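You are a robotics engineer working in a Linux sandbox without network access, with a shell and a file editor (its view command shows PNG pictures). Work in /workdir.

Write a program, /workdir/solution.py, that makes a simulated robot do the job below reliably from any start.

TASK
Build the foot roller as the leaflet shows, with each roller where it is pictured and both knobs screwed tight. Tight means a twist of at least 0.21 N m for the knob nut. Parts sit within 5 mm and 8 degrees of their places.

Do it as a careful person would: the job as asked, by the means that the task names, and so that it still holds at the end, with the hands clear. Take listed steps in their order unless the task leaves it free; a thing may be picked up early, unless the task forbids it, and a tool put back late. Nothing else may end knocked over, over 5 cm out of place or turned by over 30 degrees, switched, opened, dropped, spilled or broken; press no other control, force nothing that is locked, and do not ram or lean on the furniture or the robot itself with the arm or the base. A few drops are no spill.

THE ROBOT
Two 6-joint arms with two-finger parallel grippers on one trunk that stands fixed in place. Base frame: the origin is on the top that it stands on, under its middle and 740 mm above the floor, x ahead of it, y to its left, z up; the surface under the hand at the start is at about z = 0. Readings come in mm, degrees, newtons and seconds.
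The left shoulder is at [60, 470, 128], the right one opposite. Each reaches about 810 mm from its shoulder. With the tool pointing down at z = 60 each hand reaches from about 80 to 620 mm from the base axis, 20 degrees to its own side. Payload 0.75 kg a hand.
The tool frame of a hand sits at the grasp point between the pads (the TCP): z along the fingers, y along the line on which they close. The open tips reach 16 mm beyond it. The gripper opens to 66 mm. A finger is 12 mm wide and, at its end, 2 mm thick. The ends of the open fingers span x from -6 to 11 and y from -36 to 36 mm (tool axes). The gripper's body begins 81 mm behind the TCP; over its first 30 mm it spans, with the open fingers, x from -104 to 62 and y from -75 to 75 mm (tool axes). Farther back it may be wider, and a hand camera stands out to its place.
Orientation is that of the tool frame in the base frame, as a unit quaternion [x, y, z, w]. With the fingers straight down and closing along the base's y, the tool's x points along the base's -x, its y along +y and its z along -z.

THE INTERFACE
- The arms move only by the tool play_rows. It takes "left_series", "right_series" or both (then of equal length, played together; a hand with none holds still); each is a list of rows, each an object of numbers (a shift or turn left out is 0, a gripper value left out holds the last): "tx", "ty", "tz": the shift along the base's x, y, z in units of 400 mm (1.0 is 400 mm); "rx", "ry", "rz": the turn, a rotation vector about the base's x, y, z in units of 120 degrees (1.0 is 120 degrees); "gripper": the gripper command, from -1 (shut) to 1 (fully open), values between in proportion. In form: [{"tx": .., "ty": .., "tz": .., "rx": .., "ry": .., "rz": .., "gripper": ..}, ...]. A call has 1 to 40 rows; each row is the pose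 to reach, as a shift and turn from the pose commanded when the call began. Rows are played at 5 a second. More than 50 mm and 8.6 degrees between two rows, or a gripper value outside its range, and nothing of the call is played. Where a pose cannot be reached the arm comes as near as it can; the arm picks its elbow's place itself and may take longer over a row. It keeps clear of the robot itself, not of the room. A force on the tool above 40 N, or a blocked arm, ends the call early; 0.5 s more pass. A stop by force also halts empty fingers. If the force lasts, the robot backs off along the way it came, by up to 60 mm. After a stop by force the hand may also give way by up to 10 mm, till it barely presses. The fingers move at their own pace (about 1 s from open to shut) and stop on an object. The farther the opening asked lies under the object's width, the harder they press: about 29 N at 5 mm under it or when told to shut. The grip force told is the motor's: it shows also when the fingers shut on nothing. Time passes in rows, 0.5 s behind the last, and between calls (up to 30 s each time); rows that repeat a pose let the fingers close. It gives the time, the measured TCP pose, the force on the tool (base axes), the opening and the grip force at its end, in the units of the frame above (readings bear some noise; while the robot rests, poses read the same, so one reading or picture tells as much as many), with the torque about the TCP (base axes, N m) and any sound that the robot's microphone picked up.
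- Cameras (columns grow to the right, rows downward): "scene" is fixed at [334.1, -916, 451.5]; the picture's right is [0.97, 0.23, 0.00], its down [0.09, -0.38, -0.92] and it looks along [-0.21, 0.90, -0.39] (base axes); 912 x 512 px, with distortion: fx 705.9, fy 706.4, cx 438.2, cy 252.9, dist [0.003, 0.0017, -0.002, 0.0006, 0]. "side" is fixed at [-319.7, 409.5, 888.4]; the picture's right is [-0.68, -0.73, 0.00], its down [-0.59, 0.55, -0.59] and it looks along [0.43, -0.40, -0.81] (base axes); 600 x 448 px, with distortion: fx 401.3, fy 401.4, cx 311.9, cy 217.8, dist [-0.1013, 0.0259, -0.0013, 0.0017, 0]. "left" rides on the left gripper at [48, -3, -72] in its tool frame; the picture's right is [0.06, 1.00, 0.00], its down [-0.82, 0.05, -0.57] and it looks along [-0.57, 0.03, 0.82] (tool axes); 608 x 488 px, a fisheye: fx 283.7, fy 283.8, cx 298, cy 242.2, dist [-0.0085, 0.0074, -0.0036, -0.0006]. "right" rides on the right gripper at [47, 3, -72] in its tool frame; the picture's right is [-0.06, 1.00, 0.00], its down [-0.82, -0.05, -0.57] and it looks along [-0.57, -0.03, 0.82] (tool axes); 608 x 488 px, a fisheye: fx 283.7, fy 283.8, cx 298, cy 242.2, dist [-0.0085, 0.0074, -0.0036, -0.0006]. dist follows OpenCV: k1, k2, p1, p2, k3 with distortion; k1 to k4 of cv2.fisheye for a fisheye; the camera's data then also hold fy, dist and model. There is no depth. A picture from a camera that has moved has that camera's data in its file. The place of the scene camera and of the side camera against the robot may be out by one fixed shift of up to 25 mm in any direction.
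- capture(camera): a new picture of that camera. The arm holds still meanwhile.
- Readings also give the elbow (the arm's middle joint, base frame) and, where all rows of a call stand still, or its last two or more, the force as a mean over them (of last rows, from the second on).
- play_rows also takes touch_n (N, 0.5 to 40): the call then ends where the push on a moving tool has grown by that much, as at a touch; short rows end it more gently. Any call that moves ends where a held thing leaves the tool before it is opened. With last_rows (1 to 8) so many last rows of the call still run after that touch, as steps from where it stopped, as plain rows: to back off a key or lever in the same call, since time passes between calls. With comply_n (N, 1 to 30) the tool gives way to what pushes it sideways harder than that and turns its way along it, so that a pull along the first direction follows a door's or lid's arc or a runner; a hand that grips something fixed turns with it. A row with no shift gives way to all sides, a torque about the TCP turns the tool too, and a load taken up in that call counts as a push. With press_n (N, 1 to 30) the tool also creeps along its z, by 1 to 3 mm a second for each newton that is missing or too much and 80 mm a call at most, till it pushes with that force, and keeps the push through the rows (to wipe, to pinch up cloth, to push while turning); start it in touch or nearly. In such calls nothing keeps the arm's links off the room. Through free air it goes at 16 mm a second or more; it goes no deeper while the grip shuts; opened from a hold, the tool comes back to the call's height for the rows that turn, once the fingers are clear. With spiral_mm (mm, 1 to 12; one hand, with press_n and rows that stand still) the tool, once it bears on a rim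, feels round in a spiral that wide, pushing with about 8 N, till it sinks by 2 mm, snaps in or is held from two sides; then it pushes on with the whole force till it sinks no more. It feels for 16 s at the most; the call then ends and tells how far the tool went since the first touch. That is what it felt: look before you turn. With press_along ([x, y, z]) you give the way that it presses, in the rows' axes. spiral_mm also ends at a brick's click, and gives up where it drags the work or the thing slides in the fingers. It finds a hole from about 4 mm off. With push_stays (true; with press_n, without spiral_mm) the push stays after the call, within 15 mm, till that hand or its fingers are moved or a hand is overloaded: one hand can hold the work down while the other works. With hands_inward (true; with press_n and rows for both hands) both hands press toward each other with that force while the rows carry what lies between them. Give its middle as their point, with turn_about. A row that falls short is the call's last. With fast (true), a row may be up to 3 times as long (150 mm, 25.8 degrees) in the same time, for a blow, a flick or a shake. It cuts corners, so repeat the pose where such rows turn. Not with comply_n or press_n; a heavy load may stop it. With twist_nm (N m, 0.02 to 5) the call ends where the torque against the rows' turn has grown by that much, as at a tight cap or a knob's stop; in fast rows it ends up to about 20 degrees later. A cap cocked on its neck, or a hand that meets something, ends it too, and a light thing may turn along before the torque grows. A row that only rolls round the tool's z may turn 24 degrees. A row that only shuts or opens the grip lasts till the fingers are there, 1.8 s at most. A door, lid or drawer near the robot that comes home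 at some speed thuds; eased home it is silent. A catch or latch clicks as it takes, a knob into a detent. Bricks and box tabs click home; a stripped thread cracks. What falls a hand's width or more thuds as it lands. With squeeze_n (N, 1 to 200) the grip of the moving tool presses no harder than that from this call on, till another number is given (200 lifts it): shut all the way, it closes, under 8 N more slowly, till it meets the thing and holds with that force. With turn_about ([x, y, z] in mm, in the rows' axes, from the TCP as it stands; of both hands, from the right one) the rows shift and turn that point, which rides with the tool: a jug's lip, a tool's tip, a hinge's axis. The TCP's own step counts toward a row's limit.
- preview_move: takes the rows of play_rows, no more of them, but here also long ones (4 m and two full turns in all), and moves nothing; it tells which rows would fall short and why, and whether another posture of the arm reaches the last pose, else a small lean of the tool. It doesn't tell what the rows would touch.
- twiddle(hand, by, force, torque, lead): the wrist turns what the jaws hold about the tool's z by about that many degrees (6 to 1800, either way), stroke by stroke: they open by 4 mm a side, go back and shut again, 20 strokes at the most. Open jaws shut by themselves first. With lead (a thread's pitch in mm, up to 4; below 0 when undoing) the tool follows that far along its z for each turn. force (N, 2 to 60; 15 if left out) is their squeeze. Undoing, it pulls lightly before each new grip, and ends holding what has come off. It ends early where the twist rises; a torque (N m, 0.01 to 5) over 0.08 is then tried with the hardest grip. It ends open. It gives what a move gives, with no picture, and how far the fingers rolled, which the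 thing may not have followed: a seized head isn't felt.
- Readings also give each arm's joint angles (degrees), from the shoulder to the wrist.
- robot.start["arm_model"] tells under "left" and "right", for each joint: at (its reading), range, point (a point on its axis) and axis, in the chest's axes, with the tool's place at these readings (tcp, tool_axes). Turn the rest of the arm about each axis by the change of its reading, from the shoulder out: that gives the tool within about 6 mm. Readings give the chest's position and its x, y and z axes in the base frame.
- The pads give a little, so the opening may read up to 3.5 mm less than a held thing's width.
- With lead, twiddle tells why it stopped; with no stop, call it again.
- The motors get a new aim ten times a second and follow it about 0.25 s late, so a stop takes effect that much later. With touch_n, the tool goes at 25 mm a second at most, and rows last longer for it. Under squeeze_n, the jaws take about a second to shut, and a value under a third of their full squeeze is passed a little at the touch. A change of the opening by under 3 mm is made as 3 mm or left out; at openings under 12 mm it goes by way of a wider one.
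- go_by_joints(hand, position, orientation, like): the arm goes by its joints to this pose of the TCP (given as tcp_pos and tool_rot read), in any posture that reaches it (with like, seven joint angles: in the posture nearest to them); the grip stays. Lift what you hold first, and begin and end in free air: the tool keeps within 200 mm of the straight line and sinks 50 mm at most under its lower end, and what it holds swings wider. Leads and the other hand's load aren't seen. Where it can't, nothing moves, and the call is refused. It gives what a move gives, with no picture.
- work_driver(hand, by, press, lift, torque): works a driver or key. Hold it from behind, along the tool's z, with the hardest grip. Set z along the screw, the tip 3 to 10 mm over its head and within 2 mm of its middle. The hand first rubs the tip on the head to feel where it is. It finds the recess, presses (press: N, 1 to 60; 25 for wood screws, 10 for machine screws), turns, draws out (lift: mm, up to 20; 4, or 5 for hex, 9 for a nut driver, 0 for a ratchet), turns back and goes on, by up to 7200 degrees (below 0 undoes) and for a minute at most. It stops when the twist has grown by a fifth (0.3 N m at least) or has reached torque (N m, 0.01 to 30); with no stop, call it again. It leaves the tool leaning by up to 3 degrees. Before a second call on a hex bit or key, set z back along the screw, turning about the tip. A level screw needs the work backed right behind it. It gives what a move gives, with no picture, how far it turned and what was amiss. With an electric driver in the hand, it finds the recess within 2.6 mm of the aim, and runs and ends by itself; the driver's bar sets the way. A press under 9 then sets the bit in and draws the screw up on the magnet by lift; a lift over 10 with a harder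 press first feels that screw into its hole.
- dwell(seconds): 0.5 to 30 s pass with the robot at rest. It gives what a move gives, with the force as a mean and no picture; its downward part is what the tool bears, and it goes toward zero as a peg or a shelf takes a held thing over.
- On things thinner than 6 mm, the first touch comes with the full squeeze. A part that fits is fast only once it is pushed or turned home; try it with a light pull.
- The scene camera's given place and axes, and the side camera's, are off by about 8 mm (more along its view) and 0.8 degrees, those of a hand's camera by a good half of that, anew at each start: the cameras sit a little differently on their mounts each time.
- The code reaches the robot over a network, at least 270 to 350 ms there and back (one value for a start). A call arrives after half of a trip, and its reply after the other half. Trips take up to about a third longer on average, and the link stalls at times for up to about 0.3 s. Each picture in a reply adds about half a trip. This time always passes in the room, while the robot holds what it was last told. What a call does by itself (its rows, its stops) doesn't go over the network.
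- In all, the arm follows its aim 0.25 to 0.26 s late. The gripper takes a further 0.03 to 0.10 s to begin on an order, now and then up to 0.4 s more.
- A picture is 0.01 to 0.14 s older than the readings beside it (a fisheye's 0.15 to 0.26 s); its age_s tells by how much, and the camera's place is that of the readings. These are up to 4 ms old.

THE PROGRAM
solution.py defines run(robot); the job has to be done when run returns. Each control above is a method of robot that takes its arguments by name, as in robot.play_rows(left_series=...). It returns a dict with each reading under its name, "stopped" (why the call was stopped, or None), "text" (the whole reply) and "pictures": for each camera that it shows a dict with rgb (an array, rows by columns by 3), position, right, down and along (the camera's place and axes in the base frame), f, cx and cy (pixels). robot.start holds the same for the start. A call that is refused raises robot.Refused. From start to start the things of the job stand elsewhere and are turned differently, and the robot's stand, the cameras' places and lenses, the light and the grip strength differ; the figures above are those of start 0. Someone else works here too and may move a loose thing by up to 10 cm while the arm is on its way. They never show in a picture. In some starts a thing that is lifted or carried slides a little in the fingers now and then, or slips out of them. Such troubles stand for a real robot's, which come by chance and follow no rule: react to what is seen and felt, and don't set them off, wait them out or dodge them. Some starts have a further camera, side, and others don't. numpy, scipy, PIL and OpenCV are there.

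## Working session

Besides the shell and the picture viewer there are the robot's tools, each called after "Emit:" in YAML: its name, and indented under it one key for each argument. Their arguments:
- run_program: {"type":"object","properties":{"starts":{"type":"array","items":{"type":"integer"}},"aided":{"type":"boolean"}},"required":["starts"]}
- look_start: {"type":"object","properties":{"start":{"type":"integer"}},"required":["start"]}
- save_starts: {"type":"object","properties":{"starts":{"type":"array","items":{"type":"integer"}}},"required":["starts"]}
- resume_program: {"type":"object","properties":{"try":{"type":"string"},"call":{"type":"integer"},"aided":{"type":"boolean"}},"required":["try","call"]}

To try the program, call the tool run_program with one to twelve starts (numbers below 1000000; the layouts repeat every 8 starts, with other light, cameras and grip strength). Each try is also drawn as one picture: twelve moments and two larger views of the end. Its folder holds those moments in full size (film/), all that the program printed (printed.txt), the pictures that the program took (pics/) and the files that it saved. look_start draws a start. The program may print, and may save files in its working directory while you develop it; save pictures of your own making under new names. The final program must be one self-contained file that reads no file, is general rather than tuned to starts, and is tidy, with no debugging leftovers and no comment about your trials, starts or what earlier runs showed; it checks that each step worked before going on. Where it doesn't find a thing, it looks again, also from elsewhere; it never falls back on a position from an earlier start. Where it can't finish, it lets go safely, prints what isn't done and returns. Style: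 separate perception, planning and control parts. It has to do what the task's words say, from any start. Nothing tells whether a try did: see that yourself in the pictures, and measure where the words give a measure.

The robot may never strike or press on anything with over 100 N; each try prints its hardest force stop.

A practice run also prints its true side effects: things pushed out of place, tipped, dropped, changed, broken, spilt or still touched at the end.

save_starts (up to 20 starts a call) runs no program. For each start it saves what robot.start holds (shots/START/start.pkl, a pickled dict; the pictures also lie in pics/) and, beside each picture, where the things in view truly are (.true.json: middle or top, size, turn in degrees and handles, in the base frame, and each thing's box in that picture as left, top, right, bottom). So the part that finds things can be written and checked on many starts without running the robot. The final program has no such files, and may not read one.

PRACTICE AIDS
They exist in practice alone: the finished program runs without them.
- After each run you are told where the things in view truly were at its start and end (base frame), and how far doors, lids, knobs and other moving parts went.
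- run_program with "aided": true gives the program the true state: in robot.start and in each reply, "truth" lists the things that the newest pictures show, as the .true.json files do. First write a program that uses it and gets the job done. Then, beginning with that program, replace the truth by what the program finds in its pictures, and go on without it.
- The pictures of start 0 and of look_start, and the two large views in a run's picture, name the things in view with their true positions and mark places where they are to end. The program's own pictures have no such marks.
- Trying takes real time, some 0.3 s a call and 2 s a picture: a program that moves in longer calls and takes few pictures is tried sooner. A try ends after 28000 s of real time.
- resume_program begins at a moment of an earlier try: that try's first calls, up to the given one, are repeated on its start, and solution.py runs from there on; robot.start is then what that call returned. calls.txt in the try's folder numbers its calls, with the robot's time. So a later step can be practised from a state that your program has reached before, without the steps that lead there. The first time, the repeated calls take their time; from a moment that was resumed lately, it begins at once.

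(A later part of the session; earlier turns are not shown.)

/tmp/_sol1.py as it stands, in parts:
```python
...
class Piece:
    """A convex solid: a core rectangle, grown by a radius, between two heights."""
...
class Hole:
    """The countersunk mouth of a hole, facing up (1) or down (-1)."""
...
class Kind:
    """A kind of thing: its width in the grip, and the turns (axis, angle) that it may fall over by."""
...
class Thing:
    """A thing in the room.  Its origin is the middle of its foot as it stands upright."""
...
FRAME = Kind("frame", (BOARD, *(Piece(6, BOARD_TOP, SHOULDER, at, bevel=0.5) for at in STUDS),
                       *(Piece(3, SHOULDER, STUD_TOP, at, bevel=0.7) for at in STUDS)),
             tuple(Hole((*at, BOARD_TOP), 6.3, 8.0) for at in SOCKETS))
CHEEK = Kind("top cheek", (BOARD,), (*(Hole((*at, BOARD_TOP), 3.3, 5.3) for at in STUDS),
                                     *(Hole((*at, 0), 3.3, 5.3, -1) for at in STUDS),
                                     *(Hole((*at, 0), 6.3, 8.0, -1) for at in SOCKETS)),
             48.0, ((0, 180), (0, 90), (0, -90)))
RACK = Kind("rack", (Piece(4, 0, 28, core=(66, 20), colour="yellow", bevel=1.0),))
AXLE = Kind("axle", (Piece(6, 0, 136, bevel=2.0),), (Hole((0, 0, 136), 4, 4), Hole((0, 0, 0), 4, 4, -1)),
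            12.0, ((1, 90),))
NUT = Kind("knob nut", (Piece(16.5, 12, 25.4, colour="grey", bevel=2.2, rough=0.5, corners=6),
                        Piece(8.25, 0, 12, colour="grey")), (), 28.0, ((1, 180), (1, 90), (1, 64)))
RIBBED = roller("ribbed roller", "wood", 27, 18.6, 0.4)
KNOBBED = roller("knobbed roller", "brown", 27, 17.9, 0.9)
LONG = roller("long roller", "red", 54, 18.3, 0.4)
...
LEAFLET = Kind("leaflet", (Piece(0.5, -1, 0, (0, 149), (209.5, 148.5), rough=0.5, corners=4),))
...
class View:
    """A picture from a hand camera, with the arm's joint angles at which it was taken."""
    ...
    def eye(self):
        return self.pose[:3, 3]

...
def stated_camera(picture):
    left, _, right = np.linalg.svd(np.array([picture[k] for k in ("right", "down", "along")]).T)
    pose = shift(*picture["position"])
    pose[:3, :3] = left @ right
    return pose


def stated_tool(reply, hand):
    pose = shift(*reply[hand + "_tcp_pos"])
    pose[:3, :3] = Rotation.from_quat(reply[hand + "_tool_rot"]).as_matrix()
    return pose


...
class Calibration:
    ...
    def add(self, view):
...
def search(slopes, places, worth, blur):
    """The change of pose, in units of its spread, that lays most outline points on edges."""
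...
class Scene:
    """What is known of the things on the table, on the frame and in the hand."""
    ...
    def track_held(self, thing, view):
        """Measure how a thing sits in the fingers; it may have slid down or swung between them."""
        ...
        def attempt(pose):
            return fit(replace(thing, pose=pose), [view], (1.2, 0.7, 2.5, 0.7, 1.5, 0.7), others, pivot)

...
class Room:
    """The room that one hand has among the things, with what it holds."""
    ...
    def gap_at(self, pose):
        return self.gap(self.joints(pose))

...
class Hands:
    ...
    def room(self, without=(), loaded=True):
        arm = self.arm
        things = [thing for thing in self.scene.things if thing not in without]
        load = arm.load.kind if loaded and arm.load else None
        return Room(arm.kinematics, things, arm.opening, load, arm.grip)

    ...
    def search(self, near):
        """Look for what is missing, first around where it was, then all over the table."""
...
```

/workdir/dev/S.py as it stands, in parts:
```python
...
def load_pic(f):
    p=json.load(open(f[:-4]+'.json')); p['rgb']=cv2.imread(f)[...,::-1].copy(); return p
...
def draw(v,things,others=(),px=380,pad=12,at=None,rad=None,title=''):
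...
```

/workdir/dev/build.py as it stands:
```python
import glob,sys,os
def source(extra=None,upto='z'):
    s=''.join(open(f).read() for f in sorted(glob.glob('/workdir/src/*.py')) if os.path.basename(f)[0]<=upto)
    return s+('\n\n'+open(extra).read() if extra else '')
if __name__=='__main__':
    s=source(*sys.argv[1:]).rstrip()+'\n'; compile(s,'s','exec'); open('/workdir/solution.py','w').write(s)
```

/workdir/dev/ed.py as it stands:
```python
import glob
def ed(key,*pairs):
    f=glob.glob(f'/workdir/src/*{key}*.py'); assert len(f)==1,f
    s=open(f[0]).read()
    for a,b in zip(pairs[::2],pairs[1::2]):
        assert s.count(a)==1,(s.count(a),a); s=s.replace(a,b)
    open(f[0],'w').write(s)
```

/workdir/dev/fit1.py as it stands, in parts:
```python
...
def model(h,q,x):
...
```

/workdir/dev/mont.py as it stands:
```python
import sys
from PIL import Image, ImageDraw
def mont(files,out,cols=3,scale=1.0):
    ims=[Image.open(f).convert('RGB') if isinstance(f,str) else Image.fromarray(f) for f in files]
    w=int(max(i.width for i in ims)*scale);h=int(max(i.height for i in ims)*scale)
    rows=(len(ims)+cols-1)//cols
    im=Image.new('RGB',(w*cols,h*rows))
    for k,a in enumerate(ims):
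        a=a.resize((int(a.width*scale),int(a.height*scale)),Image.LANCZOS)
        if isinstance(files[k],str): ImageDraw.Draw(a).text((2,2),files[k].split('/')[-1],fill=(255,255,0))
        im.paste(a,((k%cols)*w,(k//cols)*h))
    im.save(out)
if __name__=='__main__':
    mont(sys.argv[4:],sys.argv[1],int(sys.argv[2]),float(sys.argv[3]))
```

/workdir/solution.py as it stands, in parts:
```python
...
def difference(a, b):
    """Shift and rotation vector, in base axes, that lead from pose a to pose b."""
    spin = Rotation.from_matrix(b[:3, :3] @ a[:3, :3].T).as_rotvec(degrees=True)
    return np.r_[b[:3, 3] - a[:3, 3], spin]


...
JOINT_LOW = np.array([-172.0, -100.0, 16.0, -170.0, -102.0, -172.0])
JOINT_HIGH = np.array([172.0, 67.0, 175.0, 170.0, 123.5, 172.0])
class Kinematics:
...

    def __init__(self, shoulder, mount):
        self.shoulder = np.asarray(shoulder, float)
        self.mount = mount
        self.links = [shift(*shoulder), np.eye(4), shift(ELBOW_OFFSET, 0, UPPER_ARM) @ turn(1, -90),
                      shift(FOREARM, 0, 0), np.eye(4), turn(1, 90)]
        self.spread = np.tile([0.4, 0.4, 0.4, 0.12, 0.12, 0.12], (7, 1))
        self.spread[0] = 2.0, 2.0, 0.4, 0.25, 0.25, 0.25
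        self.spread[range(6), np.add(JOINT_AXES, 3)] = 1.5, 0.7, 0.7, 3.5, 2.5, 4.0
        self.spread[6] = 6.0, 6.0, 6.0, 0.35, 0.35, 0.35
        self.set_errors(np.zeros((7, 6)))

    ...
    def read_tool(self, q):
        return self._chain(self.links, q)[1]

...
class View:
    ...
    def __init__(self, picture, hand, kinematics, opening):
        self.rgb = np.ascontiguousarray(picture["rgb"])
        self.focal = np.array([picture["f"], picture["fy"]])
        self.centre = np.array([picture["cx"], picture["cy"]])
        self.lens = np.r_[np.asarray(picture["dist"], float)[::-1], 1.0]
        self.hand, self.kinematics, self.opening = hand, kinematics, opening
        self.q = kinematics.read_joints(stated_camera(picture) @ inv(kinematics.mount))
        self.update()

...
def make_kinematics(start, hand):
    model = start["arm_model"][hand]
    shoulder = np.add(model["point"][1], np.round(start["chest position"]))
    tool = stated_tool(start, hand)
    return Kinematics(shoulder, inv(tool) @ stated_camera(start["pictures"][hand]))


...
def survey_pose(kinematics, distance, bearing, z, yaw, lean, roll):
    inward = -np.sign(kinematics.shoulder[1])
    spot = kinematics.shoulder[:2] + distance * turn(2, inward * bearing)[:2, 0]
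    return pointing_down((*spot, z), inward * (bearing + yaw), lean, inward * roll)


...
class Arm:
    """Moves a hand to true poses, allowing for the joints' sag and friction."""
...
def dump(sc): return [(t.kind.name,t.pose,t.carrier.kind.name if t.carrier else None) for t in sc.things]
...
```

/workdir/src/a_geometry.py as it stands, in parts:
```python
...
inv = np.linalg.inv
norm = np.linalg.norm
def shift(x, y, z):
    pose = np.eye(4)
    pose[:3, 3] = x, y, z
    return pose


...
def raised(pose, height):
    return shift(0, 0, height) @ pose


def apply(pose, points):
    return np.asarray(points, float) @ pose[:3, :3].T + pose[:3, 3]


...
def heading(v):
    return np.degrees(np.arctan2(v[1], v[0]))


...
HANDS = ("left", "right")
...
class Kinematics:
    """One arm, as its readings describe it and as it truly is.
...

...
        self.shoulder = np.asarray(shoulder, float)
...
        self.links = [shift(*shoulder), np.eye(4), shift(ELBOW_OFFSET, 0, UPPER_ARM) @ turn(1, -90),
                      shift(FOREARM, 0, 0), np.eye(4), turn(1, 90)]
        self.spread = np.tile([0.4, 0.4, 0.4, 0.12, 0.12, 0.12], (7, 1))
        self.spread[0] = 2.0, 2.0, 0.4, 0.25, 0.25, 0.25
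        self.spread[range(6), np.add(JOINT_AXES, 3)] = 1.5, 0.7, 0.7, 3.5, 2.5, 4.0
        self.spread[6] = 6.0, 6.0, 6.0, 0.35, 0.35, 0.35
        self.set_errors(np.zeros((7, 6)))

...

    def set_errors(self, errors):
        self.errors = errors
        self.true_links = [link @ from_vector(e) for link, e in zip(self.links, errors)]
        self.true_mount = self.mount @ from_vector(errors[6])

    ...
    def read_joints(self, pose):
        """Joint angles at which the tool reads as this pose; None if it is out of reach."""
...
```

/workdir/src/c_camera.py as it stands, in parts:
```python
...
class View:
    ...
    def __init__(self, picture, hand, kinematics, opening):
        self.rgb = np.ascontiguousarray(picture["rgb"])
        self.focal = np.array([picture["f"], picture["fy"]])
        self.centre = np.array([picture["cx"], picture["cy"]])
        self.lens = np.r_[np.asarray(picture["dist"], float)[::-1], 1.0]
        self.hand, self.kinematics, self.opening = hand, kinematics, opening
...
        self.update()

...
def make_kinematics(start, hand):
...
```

```bash
cd /workdir/dev; ls ../runs/010_start3/pics | sed -n 60,70p; cat >> S.py <<'E'

KINDS={k.name:k for k in (AXLE,NUT,RIBBED,KNOBBED,LONG,CHEEK,FRAME,RACK,LEAFLET)}
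class Run:
    def __init__(s,d):
        s.d=d=d if d.startswith('/') else '/workdir/runs/'+d; s.c=c=pickle.load(open(d+'/cal.pkl','rb'))
        s.K={}
        for h in HANDS:
            k=s.K[h]=Kinematics(c['sh'][h]); k.mount=c['mount'][h]; k.camera_bias=c.get('bias',{}).get(h,np.zeros(3)); k.set_errors(c['err'][h])
        fs=sorted([f for f in glob.glob(d+'/pics/*.png') if '/000_' not in f],key=lambda f:int(os.path.basename(f).split('_')[0]))
        s.files=dict(zip(sorted(c['views']),fs[len(fs)-len(c['views']):] if len(fs)>len(c['views']) else fs)); s.fits=c['fits']
    def view(s,n):
        h,o=s.c['views'][n]; v=View(load_pic(s.files[n]),h,s.K[h],o); v.n=n; return v
    def things(s,dump):
        T=[Thing(KINDS[k],p) for k,p,_ in dump]
        for t,(_,_,c) in zip(T,dump): t.carrier=next((x for x in T if x.kind.name==c),None)
        return T
    def scene(s,dump):
        sc=Scene(); sc.things=s.things(dump); sc.missing=Counter(); return sc
def terr(t,truth):
    c=[x for x in truth or [] if x['name'].endswith(t.kind.name)]
    return min((t.middle-x['centre'] for x in c),key=norm,default=None)
E
python3 - <<'E'
from ed import ed
ed('a_geo','''    def __init__(self, shoulder, mount):
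        self.shoulder = np.asarray(shoulder, float)
        self.mount = mount
''','''    def __init__(self, shoulder):
        self.shoulder = np.asarray(shoulder, float)
        self.mount, self.camera_bias = np.eye(4), np.zeros(3)
''','''    def set_errors(self, errors):''','''    def fit_mount(self, tools, cameras):
        """From pairs of stated poses: the camera's place on the tool, and its fixed shift in the base."""
        tools, cameras = np.array(tools), np.array(cameras)
        slopes = np.concatenate([np.c_[tool[:3, :3], np.eye(3)] for tool in tools])
        shifts = np.linalg.lstsq(slopes, (cameras - tools)[:, :3, 3].ravel(), rcond=None)[0]
        self.mount, self.camera_bias = shift(*shifts[:3]), shifts[3:]
        self.mount[:3, :3] = Rotation.from_matrix((inv(tools) @ cameras)[:, :3, :3]).mean().as_matrix()
        self.set_errors(self.errors)

    def set_errors(self, errors):''')
ed('c_cam','''        self.q = kinematics.read_joints(stated_camera(picture) @ inv(kinematics.mount))
''','''        tool = shift(*-kinematics.camera_bias) @ stated_camera(picture) @ inv(kinematics.mount)
        self.q = kinematics.read_joints(tool)
''','''    model = start["arm_model"][hand]
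    shoulder = np.add(model["point"][1], np.round(start["chest position"]))
    tool = stated_tool(start, hand)
    return Kinematics(shoulder, inv(tool) @ stated_camera(start["pictures"][hand]))
''','''    return Kinematics(np.add(start["arm_model"][hand]["point"][1], np.round(start["chest position"])))
''')
E
python3 - <<'E'
from S import *
r=Run('010_start3'); print(len(r.files),len(r.c['views']))
ims=[]
for f in r.fits:
    if f['tag']=='track_held' and f['n'] in (67,69,71,175):
        v=r.view(f['n']); t=Thing(KINDS[f['kind']],f['pose']); print(f['n'],terr(t,f['truth']))
        ims+=[cv2.resize(v.rgb,(608,488))[:,60:548],draw(v,[t],r.things(f['scene']),px=488,title=str(f['n'])),draw(v,[t],r.things(f['scene']),px=488,at=t.top,rad=50)]
cv2.imwrite('/tmp/m.png',np.vstack([np.hstack(ims[i:i+3]) for i in (3,6,9)])[...,::-1])
E
```

```text
084_left.png
091_left.json
091_left.png
093_left.json
093_left.png
096_left.json
096_left.png
1004_left.json
1004_left.png
1011_left.json
1011_left.png
256 256
67 [-1.26  3.25 -0.35]
69 [ 3.55  1.03 -4.1 ]
71 [3.14 0.87 0.13]
175 [ 3.79  0.62 -3.46]
```

View /tmp/m.png

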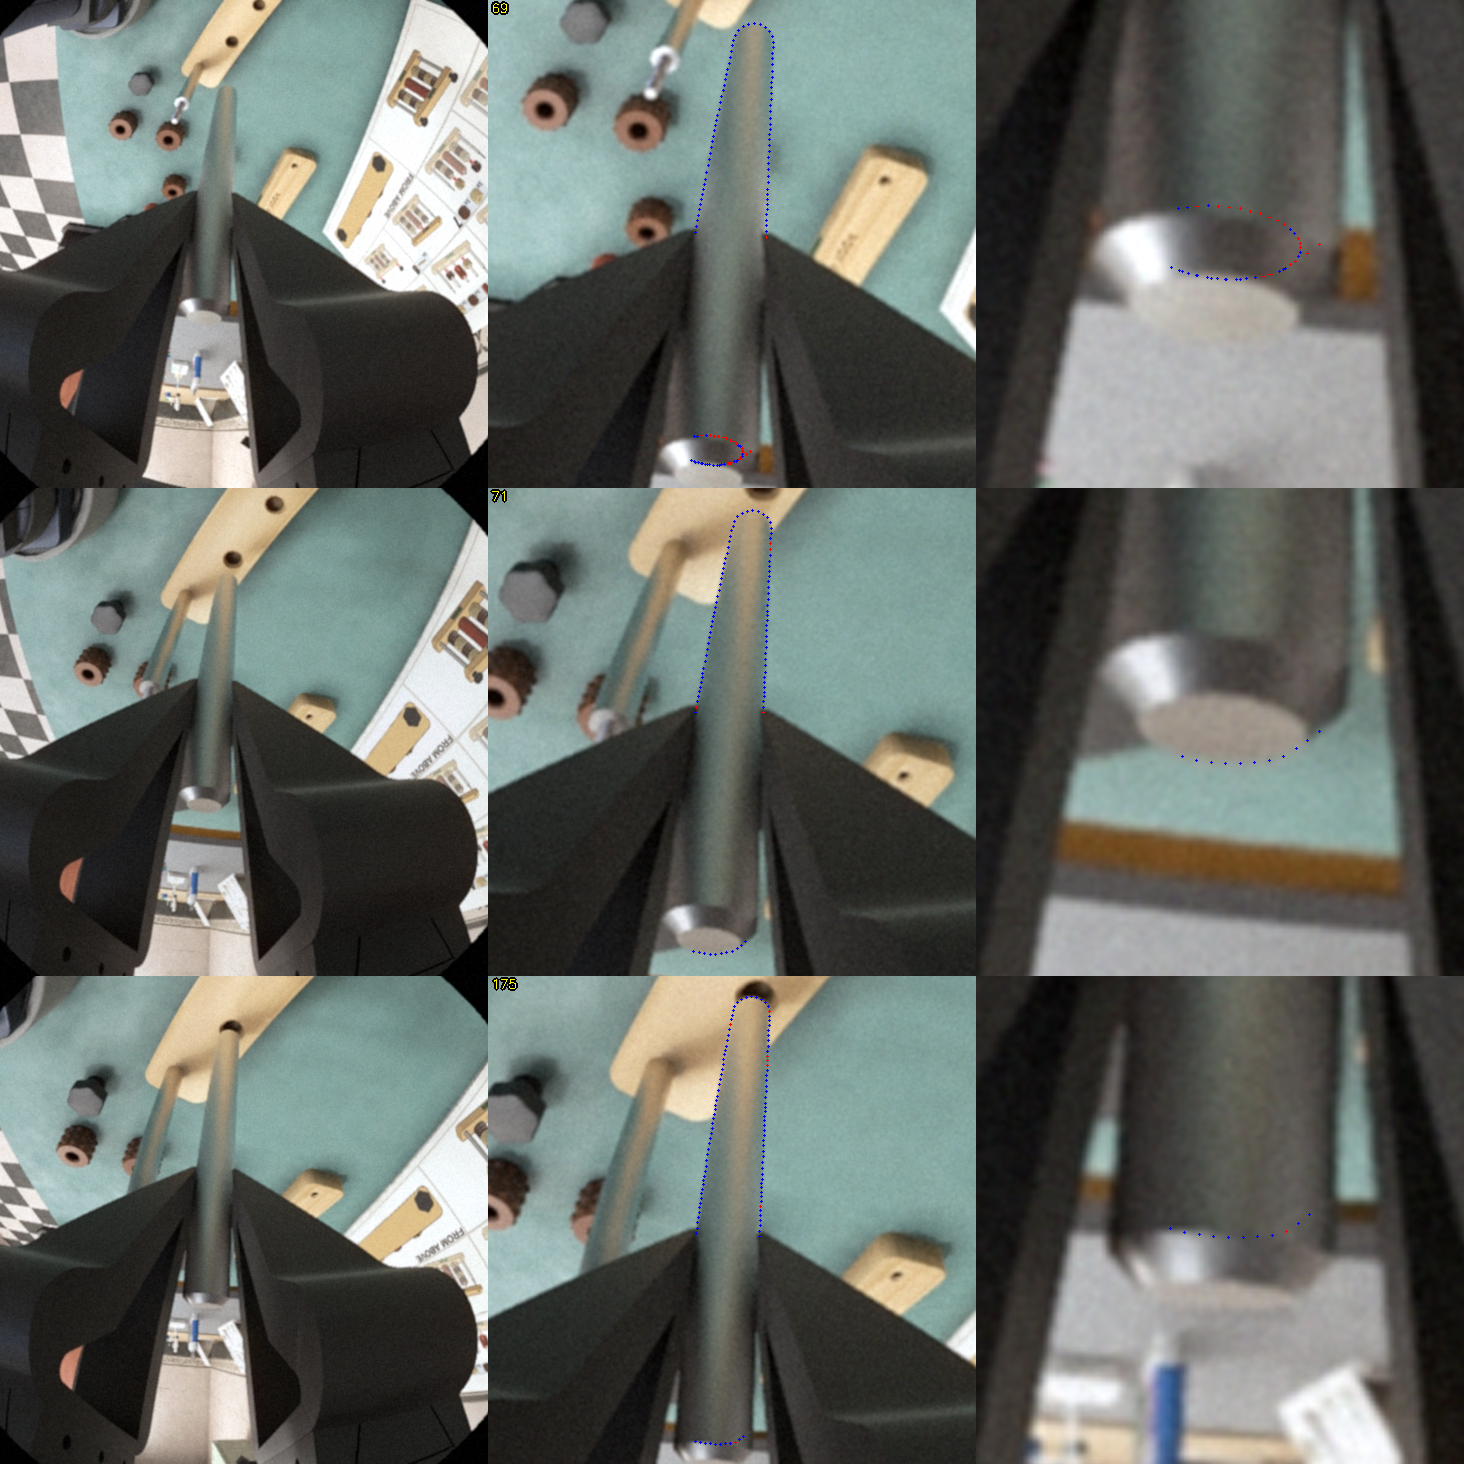

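```bash
cd /workdir/dev; python3 - <<'E'
from ed import ed
ed('b_parts','''AXLE = Kind("axle", (Piece(6, 0, 136, bevel=2.0),), (Hole((0, 0, 136), 4, 4), Hole((0, 0, 0), 4, 4, -1)),
            12.0, ((1, 90),))''','''AXLE = Kind("axle", (Piece(6, 0, 136, bevel=2.0),), (), 12.0, ((1, 90),))''')
ed('e_fit','''    eye = apply(inv(thing.pose), view.eye)
    for hole in thing.kind.holes:''','''    eye = apply(inv(thing.pose), view.eye)
    if thing.kind is AXLE and norm(view.eye - thing.top) < 200:
        rod, angles = AXLE.pieces[0], np.radians(heading(eye) + np.linspace(-70, 70, 14))
        arc = np.c_[np.cos(angles), np.sin(angles), np.ones(len(angles))]
        chamfer = np.r_[arc * (rod.radius, rod.radius, rod.high - rod.bevel),
                        arc[::-1] * (rod.radius - rod.bevel, rod.radius - rod.bevel, rod.high)]
        yield apply(thing.pose, chamfer), 0, rod.colour, rod.rough
    for hole in thing.kind.holes:''','''    count: int = 0

''','''    count: int = 0

    @property
    def evidence(self):
        return self.count * (self.support - 0.35)

''')
ed('g_scene','''            rival = attempt(max(tries + [best], key=lambda result: result.support).pose)
            if rival.support > best.support + 0.02:''','''            rival = attempt(max(tries + [best], key=lambda result: result.evidence).pose)
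            if rival.evidence > best.evidence + 2:''')
E
cat > evalheld.py <<'E'
from S import *
for d in sys.argv[2:]:
    r=Run(d); out=[]
    for f in r.fits:
        if f['tag']=='track_held' and f['kind'].endswith(sys.argv[1]):
            v=r.view(f['n']); t=Thing(KINDS[f['kind']],f['before']); sc=r.scene(f['scene']); t0=time.time(); ok=sc.track_held(t,v)
            e=terr(t,f['truth']); e0=terr(Thing(t.kind,f['pose']),f['truth'])
            if e is not None: out.append((f['n'],ok,*e,e0[2],time.time()-t0))
    o=np.array(out); m=np.median(o[:,4]); print(d,len(o),'ok',o[:,1].mean(),'z med',m,'sd',o[:,4].std(),'old',o[:,5].std(),'t',o[:,6].mean()); print(o[(abs(o[:,4]-m)>2)|(o[:,1]==0)])
E
python3 evalheld.py axle 010_start3 & python3 evalheld.py axle 010_start0; wait; grep -h -B6 "robot's body" ../runs/010_start*/out.txt | cut -c1-330 | head -40
```

```text
010_start0 53 ok 1.0 z med 0.40504558316038697 sd 7.570005105559295 old 8.380947488778462 t 0.21316223774316176
[[309.     1.    -1.58  -0.31 -29.46 -29.38   0.43]
 [315.     1.    -1.11  -0.75 -29.34 -29.18   0.14]
 [322.     1.    -1.55  -1.04 -30.13 -23.63   0.62]
 [325.     1.    -1.    -0.86 -23.15 -23.19   0.09]]
010_start3 78 ok 1.0 z med 0.6057223219171703 sd 0.5353450332013134 old 1.617414761653978 t 0.21637763732518905
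[[369.     1.     2.42   1.4   -1.96  -3.07   0.24]]
#368 648s    track frame ok 0.63/155 [170.8 -22.0   2.2 -97.2   0.0] d [ 0.1 -0.7  0.1] err[-2.2  1.0  1.7] ttilt 0 tyaw -97
#368 648s FILL long roller of step 3
#368 648s  pick long roller right [ 109.9 -347.0   44.9 -105.0  168.0] cost 1.4
#372 660s    track long roller ok 0.87/79 [ 109.9 -347.2    0.7    0.0    0.0] d [-0.0 -0.2 -0.2] err[-4.1  0.8  0.7] ttilt 0 tyaw -71
#374 664s    track long roller ok 0.76/207 [ 110.3 -346.7    0.8    0.0    0.0] d [0.4 0.5 0.1] err[-3.7  1.3  0.8] ttilt 0 tyaw -71
#375 666s    settle True 1 [-0.6  0.7 -0.1] [-0.3  0.2 -0.5] F [0.1 2.3 1.1]
#376 668s     play_rows right hand out of reach, approached as far as the arm can: row 7 (row 7: the arm would meet the robot's body; short by 4.0 mm and 0.0 degrees)
#377 669s     play_rows right hand out of reach, approached as far as the arm can: row 1 (row 1: the arm would meet the robot's body; short by 5.0 mm and 0.0 degrees)
#378 670s     play_rows right hand out of reach, approached as far as the arm can: row 1 (row 1: the arm would meet the robot's body; short by 4.0 mm and 0.0 degrees)
#379 671s     play_rows right hand out of reach, approached as far as the arm can: row 1 (row 1: the arm would meet the robot's body; short by 3.0 mm and 0.0 degrees)
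#380 672s     play_rows right hand out of reach, approached as far as the arm can: row 1 (row 1: the arm would meet the robot's body; short by 3.0 mm and 0.0 degrees)
--
#564 990s    track frame ok 0.72/210 [170.7 -22.3   0.8 -97.2   0.0] d [0.3 1.1 0.6] err[-2.3  0.7  0.3] ttilt 0 tyaw -97
#564 990s FILL long roller of step 5
#564 990s  pick long roller left [ 43.2 339.2  45.5  90.0 168.0] cost 1.7
#567 997s    track long roller ok 0.71/84 [ 43.1 339.6   1.4   0.0   0.0] d [-0.1  0.3 -0.2] err[0.1 0.6 1.4] ttilt 0 tyaw -101
#569 1001s    track long roller ok 0.66/219 [ 43.6 339.3   0.6   0.0   0.0] d [ 0.5 -0.2 -0.8] err[0.6 0.3 0.6] ttilt 0 tyaw -101
#571 1004s    settle True 2 [-0.0  0.3  0.8] [0.1 0.0 0.3] F [-0.9  1.5  1.4]
#572 1006s     play_rows left hand out of reach, approached as far as the arm can: row 5 (row 5: the arm would meet the robot's body; short by 5.0 mm and 0.0 degrees)
#573 1007s     play_rows left hand out of reach, approached as far as the arm can: row 1 (row 1: the arm would meet the robot's body; short by 14.0 mm and 0.0 degrees)
#574 1008s     play_rows left hand out of reach, approached as far as the arm can: row 1 (row 1: the arm would meet the robot's body; short by 14.0 mm and 0.0 degrees)
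#575 1009s     play_rows left hand out of reach, approached as far as the arm can: row 1 (row 1: the arm would meet the robot's body; short by 14.0 mm and 0.0 degrees)
#576 1010s     play_rows left hand out of reach, approached as far as the arm can: row 1 (row 1: the arm would meet the robot's body; short by 14.0 mm and 0.0 degrees)
--
#578 1014s TROUBLE the long roller was not gripped
#578 1014s FILL long roller of step 5
#578 1014s  pick long roller left [ 43.6 339.3  44.6  90.0 168.0] cost 1.7
#581 1018s    track long roller ok 0.70/83 [ 43.0 339.2   0.5   0.0   0.0] d [-0.5 -0.1 -0.1] err[0.0 0.2 0.5] ttilt 0 tyaw -101
#583 1021s    track long roller ok 0.64/219 [ 43.6 339.2   0.4   0.0   0.0] d [ 0.5  0.0 -0.1] err[0.6 0.2 0.4] ttilt 0 tyaw -101
#584 1023s    settle True 1 [ 0.1 -1.1  0.5] [-0.2 -0.0 -0.3] F [ 0.0 -0.8 -0.3]
#585 1025s     play_rows left hand out of reach, approached as far as the arm can: row 6 (row 6: the arm would meet the robot's body; short by 8.0 mm and 0.0 degrees)
#586 1026s     play_rows left hand out of reach, approached as far as the arm can: row 1 (row 1: the arm would meet the robot's body; short by 15.0 mm and 1.0 degrees)
#587 1027s     play_rows left hand out of reach, approached as far as the arm can: row 1 (row 1: the arm would meet the robot's body; short by 14.0 mm and 1.0 degrees)
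#588 1028s     play_rows left hand out of reach, approached as far as the arm can: row 1 (row 1: the arm would meet the robot's body; short by 14.0 mm and 1.0 degrees)
#589 1030s     play_rows left hand out of reach, approached as far as the arm can: row 1 (row 1: the arm would meet the robot's body; short by 15.0 mm and 1.0 degrees)
--
#591 1033s TROUBLE the long roller was not gripped
#591 1033s FILL long roller of step 5
#591 1033s  pick long roller left [ 43.6 339.2  44.4  90.0 168.0] cost 1.7
#594 1037s    track long roller ok 0.71/82 [ 43.1 339.0   0.4   0.0   0.0] d [-0.5 -0.2 -0.0] err[0.1 0.0 0.4] ttilt 0 tyaw -101
```

```bash
cd /workdir/dev; grep -E "^#(29[0-9]|30[0-9]|31[0-9]|32[0-9]|33[0-2]) " ../runs/010_start0/out.txt | cut -c1-180; python3 - <<'E'
from S import *
r=Run('010_start0')
ims=[]
for f in r.fits:
    if f['tag']=='track_held' and f['n'] in (309,315,325):
        v=r.view(f['n']); t=Thing(KINDS[f['kind']],f['pose'])
        ims+=[v.rgb[:,60:548],draw(v,[t],r.things(f['scene']),px=488,title=str(f['n']))]
cv2.imwrite('/tmp/m.png',np.hstack([np.vstack(ims[i:i+2]) for i in (0,2,4)])[...,::-1])
E
```

```text
#290 524s    track_held axle ok 0.71/57 [184.8  26.9  27.8  53.8   0.4] d [ 0.1  1.0 -0.1] err[-1.6 -0.2  0.8] ttilt 0 tyaw -45
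#292 528s    settle True 2 [-0.6  0.2  0.2] [-0.1  0.2 -2.0] F [ 0.6 -2.0 -1.1]
#293 528s    track_held axle ok 0.70/62 [186.0  25.9  29.2  54.9   0.3] d [-0.1  0.4 -0.2] err[-1.3 -0.2  0.2] ttilt 0 tyaw -44
#294 532s    move miss [-0.6 -6.3 11.4 -1.9 -0.3 -0.0] F [-0.5 -1.8 15.1] foot [185.9  18.4  19.7] 
#298 538s    track_held axle ok 0.67/115 [183.3  31.7  67.7  52.5   3.1] d [-0.8  5.7 -0.6] err[-1.6  0.0 -0.4] ttilt 4 tyaw -47
#298 538s    track frame ok 0.71/166 [170.6 -21.6   1.6 -97.1   0.0] d [-0.1  0.5  0.3] err[-2.4  1.4  1.1] ttilt 0 tyaw -97
#305 549s    settle True 6 [ 0.5 -0.2 -0.3] [-0.1  0.3  0.8] F [ 1.4 -1.4 -1.4]
#306 549s    track_held axle ok 0.78/35 [184.1  27.0  -5.1  52.2   0.3] d [  0.1   0.0 -35.0] err[ -1.2   0.2 -35.1] ttilt 0 tyaw -47
#308 553s    settle True 1 [-0.5  0.2 -1.2] [0.1 0.2 0.5] F [ 0.3  0.5 -3.0]
#309 553s    track_held axle ok 0.53/140 [184.9  25.7  36.6  52.5   0.9] d [ 0.1 -0.9  6.0] err[ -1.6  -0.4 -29.4] ttilt 0 tyaw -47
#314 561s    settle True 4 [-0.6  0.4 -0.1] [-0.0  0.2  0.8] F [ 0.0 -1.4 -1.1]
#315 561s    track_held axle ok 0.57/131 [185.2  25.8  29.8  52.2   0.5] d [ 0.2 -0.4  0.4] err[ -1.1  -0.7 -29.2] ttilt 1 tyaw -48
#321 570s    settle False 6 [ 1.8  0.5 -0.1] [-0.1 -0.4 -0.9] F [ 0.6 -0.6 -0.7]
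#322 570s    track_held axle ok 0.58/111 [182.5  29.3  35.4  53.8   2.4] d [-0.6  3.3  5.9] err[ -1.7  -0.4 -23.6] ttilt 1 tyaw -46
#323 574s    move miss [-1.7 -1.9  3.2 -0.7 -0.1 -0.3] F [ 0.6 -3.8 -0.2] foot [184.1  25.1  11.8] 
#324 576s    move miss [-1.3 -1.6  2.8 -0.5  0.1 -0.0] F [ 0.9 -0.7  1.0] foot [184.1  26.0   9.4] 
#325 576s    track_held axle ok 0.70/54 [183.1  24.3   9.8  52.9   0.7] d [ 0.2 -0.1 -0.2] err[ -1.0  -0.9 -23.2] ttilt 2 tyaw -47
#330 583s    track frame ok 0.80/122 [170.5 -21.5   1.8 -97.1   0.0] d [-0.2  0.1  0.2] err[-2.5  1.5  1.3] ttilt 0 tyaw -97
#330 583s    track_axle axle FAIL 0.28/91 [185.5  28.9   6.8 -97.1   0.0] d [0.0 0.0 0.0] err[ 3.5 52.9  1.8] ttilt 0 tyaw -6
#330 583s FILL ribbed roller of step 3
#330 583s  pick ribbed roller left [163.7 285.1  22.5 120.0 168.0] cost 2.7
```

View /tmp/m.png

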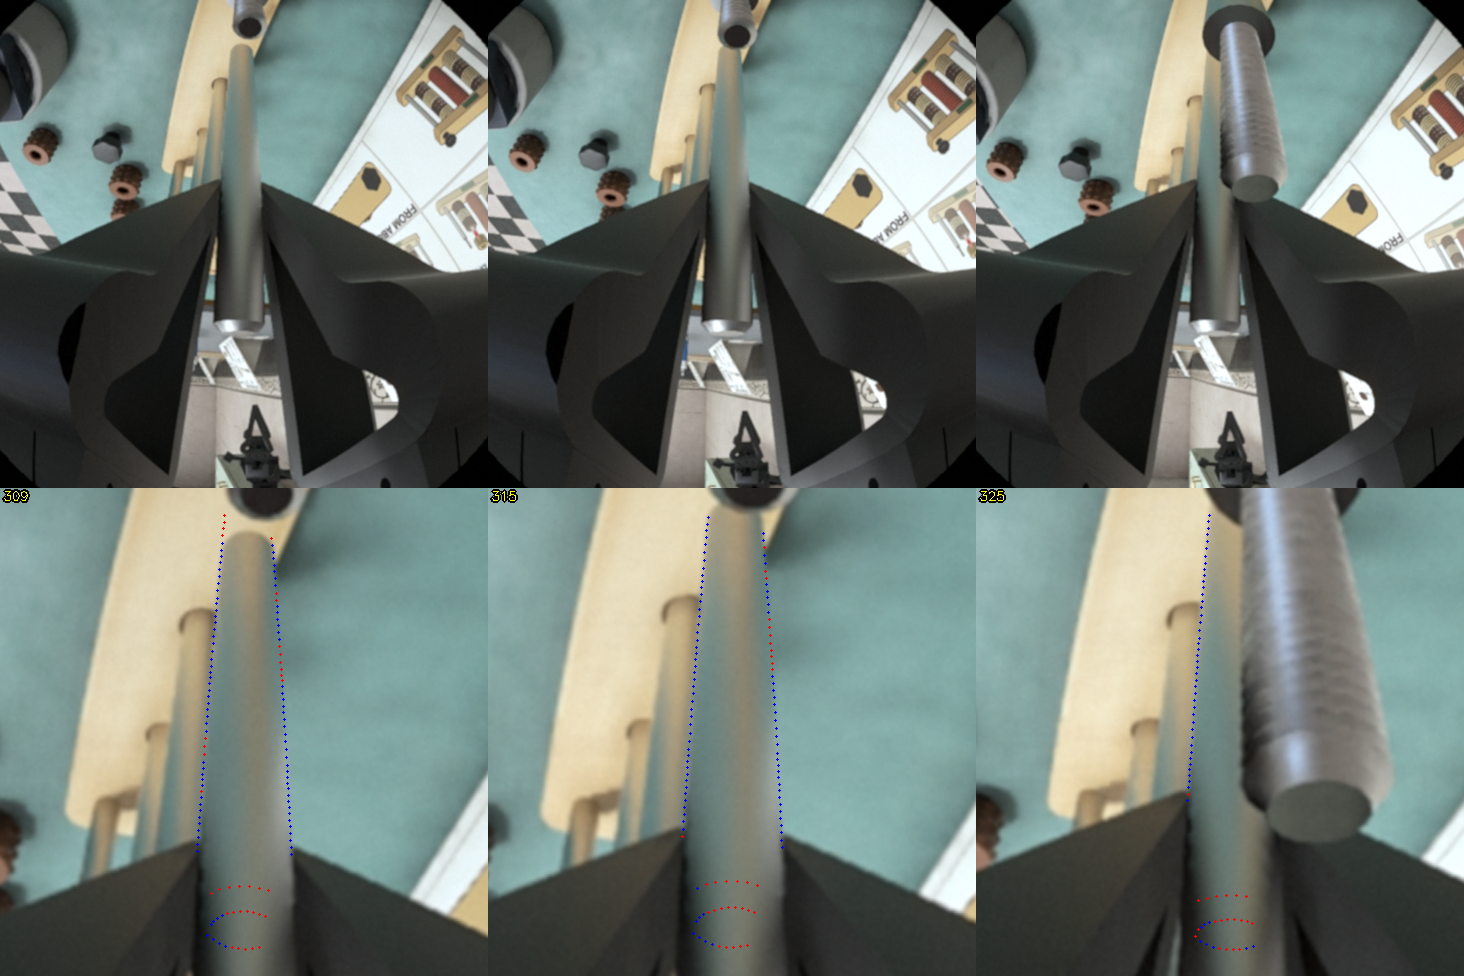

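```bash
cd /workdir; grep -l preview_move runs/*/solution.py; grep -h -i -A2 "preview\|would" runs/00[2-8]*/printed.txt runs/00[2-8]*/out.txt 2>/dev/null | cut -c1-400 | head -20
cd dev; cat > exp_guard.py <<'E'
import pickle
def run(robot):
    hand='left'; k=make_kinematics(robot.start,hand); arm=Arm(robot,hand,k)
    out=[]; rng=np.random.default_rng(int(abs(robot.start['left_tcp_pos'][0])*10))
    start=stated_tool(robot.start,hand)
    r=robot.play_rows(left_series=[dict(tx=0.)]); print(r['text'])
    for i in range(450):
        dist=rng.uniform(105,200); b=rng.uniform(50,125); yaw=rng.uniform(-165,165); lean=rng.choice([-10,0,12,22,32])
        Ps=[survey_pose(k,dist,b,z,yaw,lean,0) for z in (200,150,120,100,80,65,50,35,20)]
        Q=[k.read_joints(P) for P in Ps]
        if any(q is None or np.any(q<JOINT_LOW+2) or np.any(q>JOINT_HIGH-2) for q in Q): continue
        way=[k.read_tool(q) for q in np.linspace(arm.q,Q[0],5)[1:-1]]+Ps
        rows=[dict(zip(("tx","ty","tz","rx","ry","rz"),map(float,difference(start,P)/np.repeat([400,120],3)))) for P in way]
        try: t=robot.preview_move(left_series=rows)['text']
        except robot.Refused as e: t='REFUSED '+str(e)
        out.append((dist,b,yaw,lean,Ps,t))
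        if len(out)<4: print(dist,b,yaw,lean,t[:500])
    pickle.dump(out,open('guard.pkl','wb'))
E
python3 build.py exp_guard.py
```

```text
runs/005_start0/solution.py
```

Emit:
run_program:
  starts: [0,3]
  aided: true

```text
start 0: the program ran to its end; ended at 171 s after 428 calls; force stops 0; side effects: none; picture: runs/011_start0/film.png
truly, at the start (base frame, mm): roller frame middle [173.0, -23.0, 82.0], turned -96.0 degrees; axle middle [246.0, 236.0, 73.0], turned -93.0 degrees; axle middle [243.0, 190.0, 73.0], turned -93.0 degrees; axle middle [241.0, 144.0, 73.0], turned -93.0 degrees; ribbed roller middle [10.0, 141.0, 14.0], turned -88.0 degrees; knobbed roller middle [-3.0, -111.0, 14.0], turned -110.0 degrees; knobbed roller middle [82.0, -229.0, 14.0], turned -119.0 degrees; ribbed roller middle [102.0, 240.0, 14.0], turned -54.0 degrees; ribbed roller middle [170.0, 184.0, 14.0], turned -79.0 degrees; knobbed roller middle [92.0, -164.0, 14.0], turned -81.0 degrees; knobbed roller middle [166.0, -262.0, 14.0], turned -77.0 degrees; ribbed roller middle [164.0, 285.0, 14.0], turned -89.0 degrees; long roller middle [43.0, 339.0, 27.0], turned -101.0 degrees; long roller middle [114.0, -348.0, 27.0], turned -71.0 degrees; top cheek middle [232.0, -293.0, 10.0], turned -92.0 degrees; knob nut middle [85.0, 124.0, 13.0], turned -99.0 degrees
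truly, at the end (base frame, mm): roller frame middle [173.0, -23.0, 82.0], turned -96.0 degrees; axle middle [246.0, 236.0, 73.0], turned -93.0 degrees; axle middle [243.0, 190.0, 73.0], turned -93.0 degrees; axle middle [241.0, 144.0, 73.0], turned -93.0 degrees; ribbed roller middle [10.0, 141.0, 14.0], turned -88.0 degrees; knobbed roller middle [-3.0, -111.0, 14.0], turned -110.0 degrees; knobbed roller middle [82.0, -229.0, 14.0], turned -119.0 degrees; ribbed roller middle [102.0, 240.0, 14.0], turned -54.0 degrees; ribbed roller middle [170.0, 184.0, 14.0], turned -79.0 degrees; knobbed roller middle [92.0, -164.0, 14.0], turned -81.0 degrees; knobbed roller middle [166.0, -262.0, 14.0], turned -77.0 degrees; ribbed roller middle [164.0, 285.0, 14.0], turned -89.0 degrees; long roller middle [43.0, 339.0, 27.0], turned -101.0 degrees; long roller middle [114.0, -348.0, 27.0], turned -71.0 degrees; top cheek middle [232.0, -293.0, 10.0], turned -92.0 degrees; knob nut middle [85.0, 124.0, 13.0], turned -99.0 degrees
time_s: 0.9
left_tcp_pos: [326.9, 260.0, 242.2]
left_tool_rot: [0.001, 1.0, 0.002, -0.004]
left_force: [-0.3, 0.0, 0.4]
left_mean force: [0.18, -0.54, 0.29]
left_torque: [0.03, -0.01, 0.0]
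left_opening: 66.0
left_finger_force: 0.0
left_joint angles: [38.1, -3.4, 0.0, 91.3, 0.2, 92.7, 38.0]
left_elbow: [93.0, 444.2, 431.1]
right_tcp_pos: [396.1, -470.7, 237.9]
right_tool_rot: [0.0, 1.0, 0.0, -0.005]
right_force: [0.0, 0.2, -1.1]
right_mean force: [-0.26, 0.34, -0.49]
right_torque: [-0.05, -0.03, -0.04]
right_opening: 66.0
right_finger_force: 0.1
right_joint angles: [-0.1, -4.0, 0.0, 92.9, 0.0, 91.8, -0.2]
right_elbow: [98.2, -470.0, 431.1]
left joints allow a turn about the tool's z of: [210.0, -130.0]
chest position: [-0.1, -0.1, 128.1]
chest axes: [[1.0, 0.0, 0.0], [0.0, 1.0, 0.0], [0.0, 0.0, 1.0]]
168.1672606706422 124.32307286361092 -45.04199580765008 -10 every row is in reach
198.92404199431365 124.5805620791313 20.033729679428603 0 every row is in reach
184.85653215841177 100.01323795357905 -152.79272225013005 0 every row is in reach

start 3: the program ran to its end; ended at 149 s after 415 calls; force stops 0; side effects: none; picture: runs/011_start3/film.png
truly, at the start (base frame, mm): roller frame middle [158.0, 7.0, 82.0], turned -111.0 degrees; axle middle [365.0, 258.0, 73.0], turned -120.0 degrees; axle middle [342.0, 218.0, 73.0], turned -120.0 degrees; axle middle [319.0, 178.0, 73.0], turned -120.0 degrees; ribbed roller middle [58.0, 176.0, 14.0], turned -101.0 degrees; knobbed roller middle [26.0, -177.0, 14.0], turned -77.0 degrees; knobbed roller middle [104.0, -277.0, 14.0], turned -89.0 degrees; ribbed roller middle [84.0, 286.0, 14.0], turned -92.0 degrees; ribbed roller middle [232.0, 171.0, 14.0], turned -84.0 degrees; knobbed roller middle [93.0, -185.0, 14.0], turned -115.0 degrees; knobbed roller middle [166.0, -213.0, 14.0], turned -90.0 degrees; ribbed roller middle [146.0, 269.0, 14.0], turned -122.0 degrees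; long roller middle [221.0, 367.0, 27.0], turned -57.0 degrees; long roller middle [71.0, -347.0, 27.0], turned -86.0 degrees; top cheek middle [263.0, -290.0, 10.0], turned -97.0 degrees; knob nut middle [52.0, 96.0, 13.0], turned -72.0 degrees
truly, at the end (base frame, mm): roller frame middle [158.0, 7.0, 82.0], turned -111.0 degrees; axle middle [365.0, 258.0, 73.0], turned -120.0 degrees; axle middle [342.0, 218.0, 73.0], turned -120.0 degrees; axle middle [319.0, 178.0, 73.0], turned -120.0 degrees; ribbed roller middle [58.0, 176.0, 14.0], turned -101.0 degrees; knobbed roller middle [26.0, -177.0, 14.0], turned -77.0 degrees; knobbed roller middle [104.0, -277.0, 14.0], turned -89.0 degrees; ribbed roller middle [84.0, 286.0, 14.0], turned -92.0 degrees; ribbed roller middle [232.0, 171.0, 14.0], turned -84.0 degrees; knobbed roller middle [93.0, -185.0, 14.0], turned -115.0 degrees; knobbed roller middle [166.0, -213.0, 14.0], turned -90.0 degrees; ribbed roller middle [146.0, 269.0, 14.0], turned -122.0 degrees; long roller middle [221.0, 367.0, 27.0], turned -57.0 degrees; long roller middle [71.0, -347.0, 27.0], turned -86.0 degrees; top cheek middle [263.0, -290.0, 10.0], turned -97.0 degrees; knob nut middle [52.0, 96.0, 13.0], turned -72.0 degrees
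time_s: 0.9
left_tcp_pos: [407.4, 313.6, 242.4]
left_tool_rot: [0.0, 1.0, 0.003, -0.004]
left_force: [-0.5, 0.0, -0.9]
left_mean force: [-1.16, 0.33, -1.09]
left_torque: [-0.01, -0.1, 0.0]
left_opening: 66.0
left_finger_force: 0.0
left_joint angles: [24.2, 4.6, 0.0, 81.6, 0.0, 94.4, 24.2]
left_elbow: [136.3, 436.2, 421.9]
right_tcp_pos: [396.1, -470.8, 237.4]
right_tool_rot: [-0.001, 1.0, 0.0, -0.004]
right_force: [1.3, -0.4, 0.2]
right_mean force: [0.96, 0.01, 0.79]
right_torque: [0.04, 0.08, 0.02]
right_opening: 66.0
right_finger_force: 0.0
right_joint angles: [-0.1, -4.1, 0.0, 93.0, 0.0, 91.6, -0.3]
right_elbow: [98.0, -470.0, 431.8]
left joints allow a turn about the tool's z of: [200.0, -150.0]
chest position: [0.2, -0.0, 128.0]
chest axes: [[1.0, 0.0, 0.0], [0.0, 1.0, 0.0], [0.0, 0.0, 1.0]]
119.38969665410403 81.21967812332434 -87.60367067368024 0 left hand would fall short: row 8, 9, 10, 11, 12 (row 8: the arm would meet the robot's body; short by 21.0 mm and 0.0 degrees; no clear posture reaches the last pose from here)
115.48256830204463 55.70635006690564 -93.05900151813728 22 left hand would fall short: row 7, 8, 9, 10, 11, 12 (row 7: the arm would meet the robot's body; short by 4.0 mm and 0.0 degrees; no clear posture reaches the last pose from here)
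124.1146921103387 95.77611211832195 153.57140773183556 12 left hand would fall short: row 3, 4, 5, 6, 7, 8, 9, 10, 11, 12 (row 3: joint 6 at its end (1 is at the shoulder); short by 23.0 mm and 70.0 degrees; no clear posture reaches the last pose from here; it does with the tool turned by [14.0, 5.0, 0.0] degrees about the base axes)
```

```bash
cd /workdir/dev; cat > guard.py <<'E'
from S import *
import re
k=Kinematics((60,470,128)); room=Room(k,[],66)
D=[]
for s in (0,3):
    for dist,b,yaw,lean,Ps,t in pickle.load(open(f'/workdir/runs/011_start{s}/guard.pkl','rb')):
        if t.startswith('every'): D.append((dist,b,yaw,lean,0,Ps)); continue
        m=re.search(r'\(row (\d+): ([^;]*); short by ([\d.]+) mm and ([\d.]+)',t)
        if not m: print(t); continue
        row=int(m[1])-4
        if 'joint 6' in m[2]: continue
        if 'body' not in m[2] or row<1: print(round(dist),round(b),round(yaw),lean,row,m[2],m[3],m[4]); continue
        D.append((dist,b,yaw,lean,Ps[row][2,3]+float(m[3]),Ps))
E
cat guard.py - > /tmp/g.py <<'E'
print(len(D),sum(d[4]>0 for d in D))
for lean in (-10,0,12,22,32):
    print('lean',lean)
    for y0 in range(0,165,20):
        L=sorted([d for d in D if d[3]==lean and y0<=abs(d[2])<y0+20 and d[0]<175],key=lambda d:d[0])
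        last=max([i for i,d in enumerate(L) if d[4]>0],default=-1)
        print('  yaw',y0,' '.join(f'{d[0]:.0f}:{d[4]:.0f}'+(f'({room.gap_at(raised(d[5][0],d[4]-200)):.0f})' if d[4] else '') for d in L[:last+3]))
E
PYTHONPATH=. python3 /tmp/g.py | cut -c1-220
```

```text
Traceback (most recent call last):
  File "/tmp/g.py", line 1, in <module>
    from S import *
  File "/workdir/dev/S.py", line 6, in <module>
    exec(compile(build.source(),_f,'exec'))
    ~~~~^^^^^^^^^^^^^^^^^^^^^^^^^^^^^^^^^^^
  File "/tmp/_sol1.py", line 10, in <module>
    import cv2
ModuleNotFoundError: No module named 'cv2'
```

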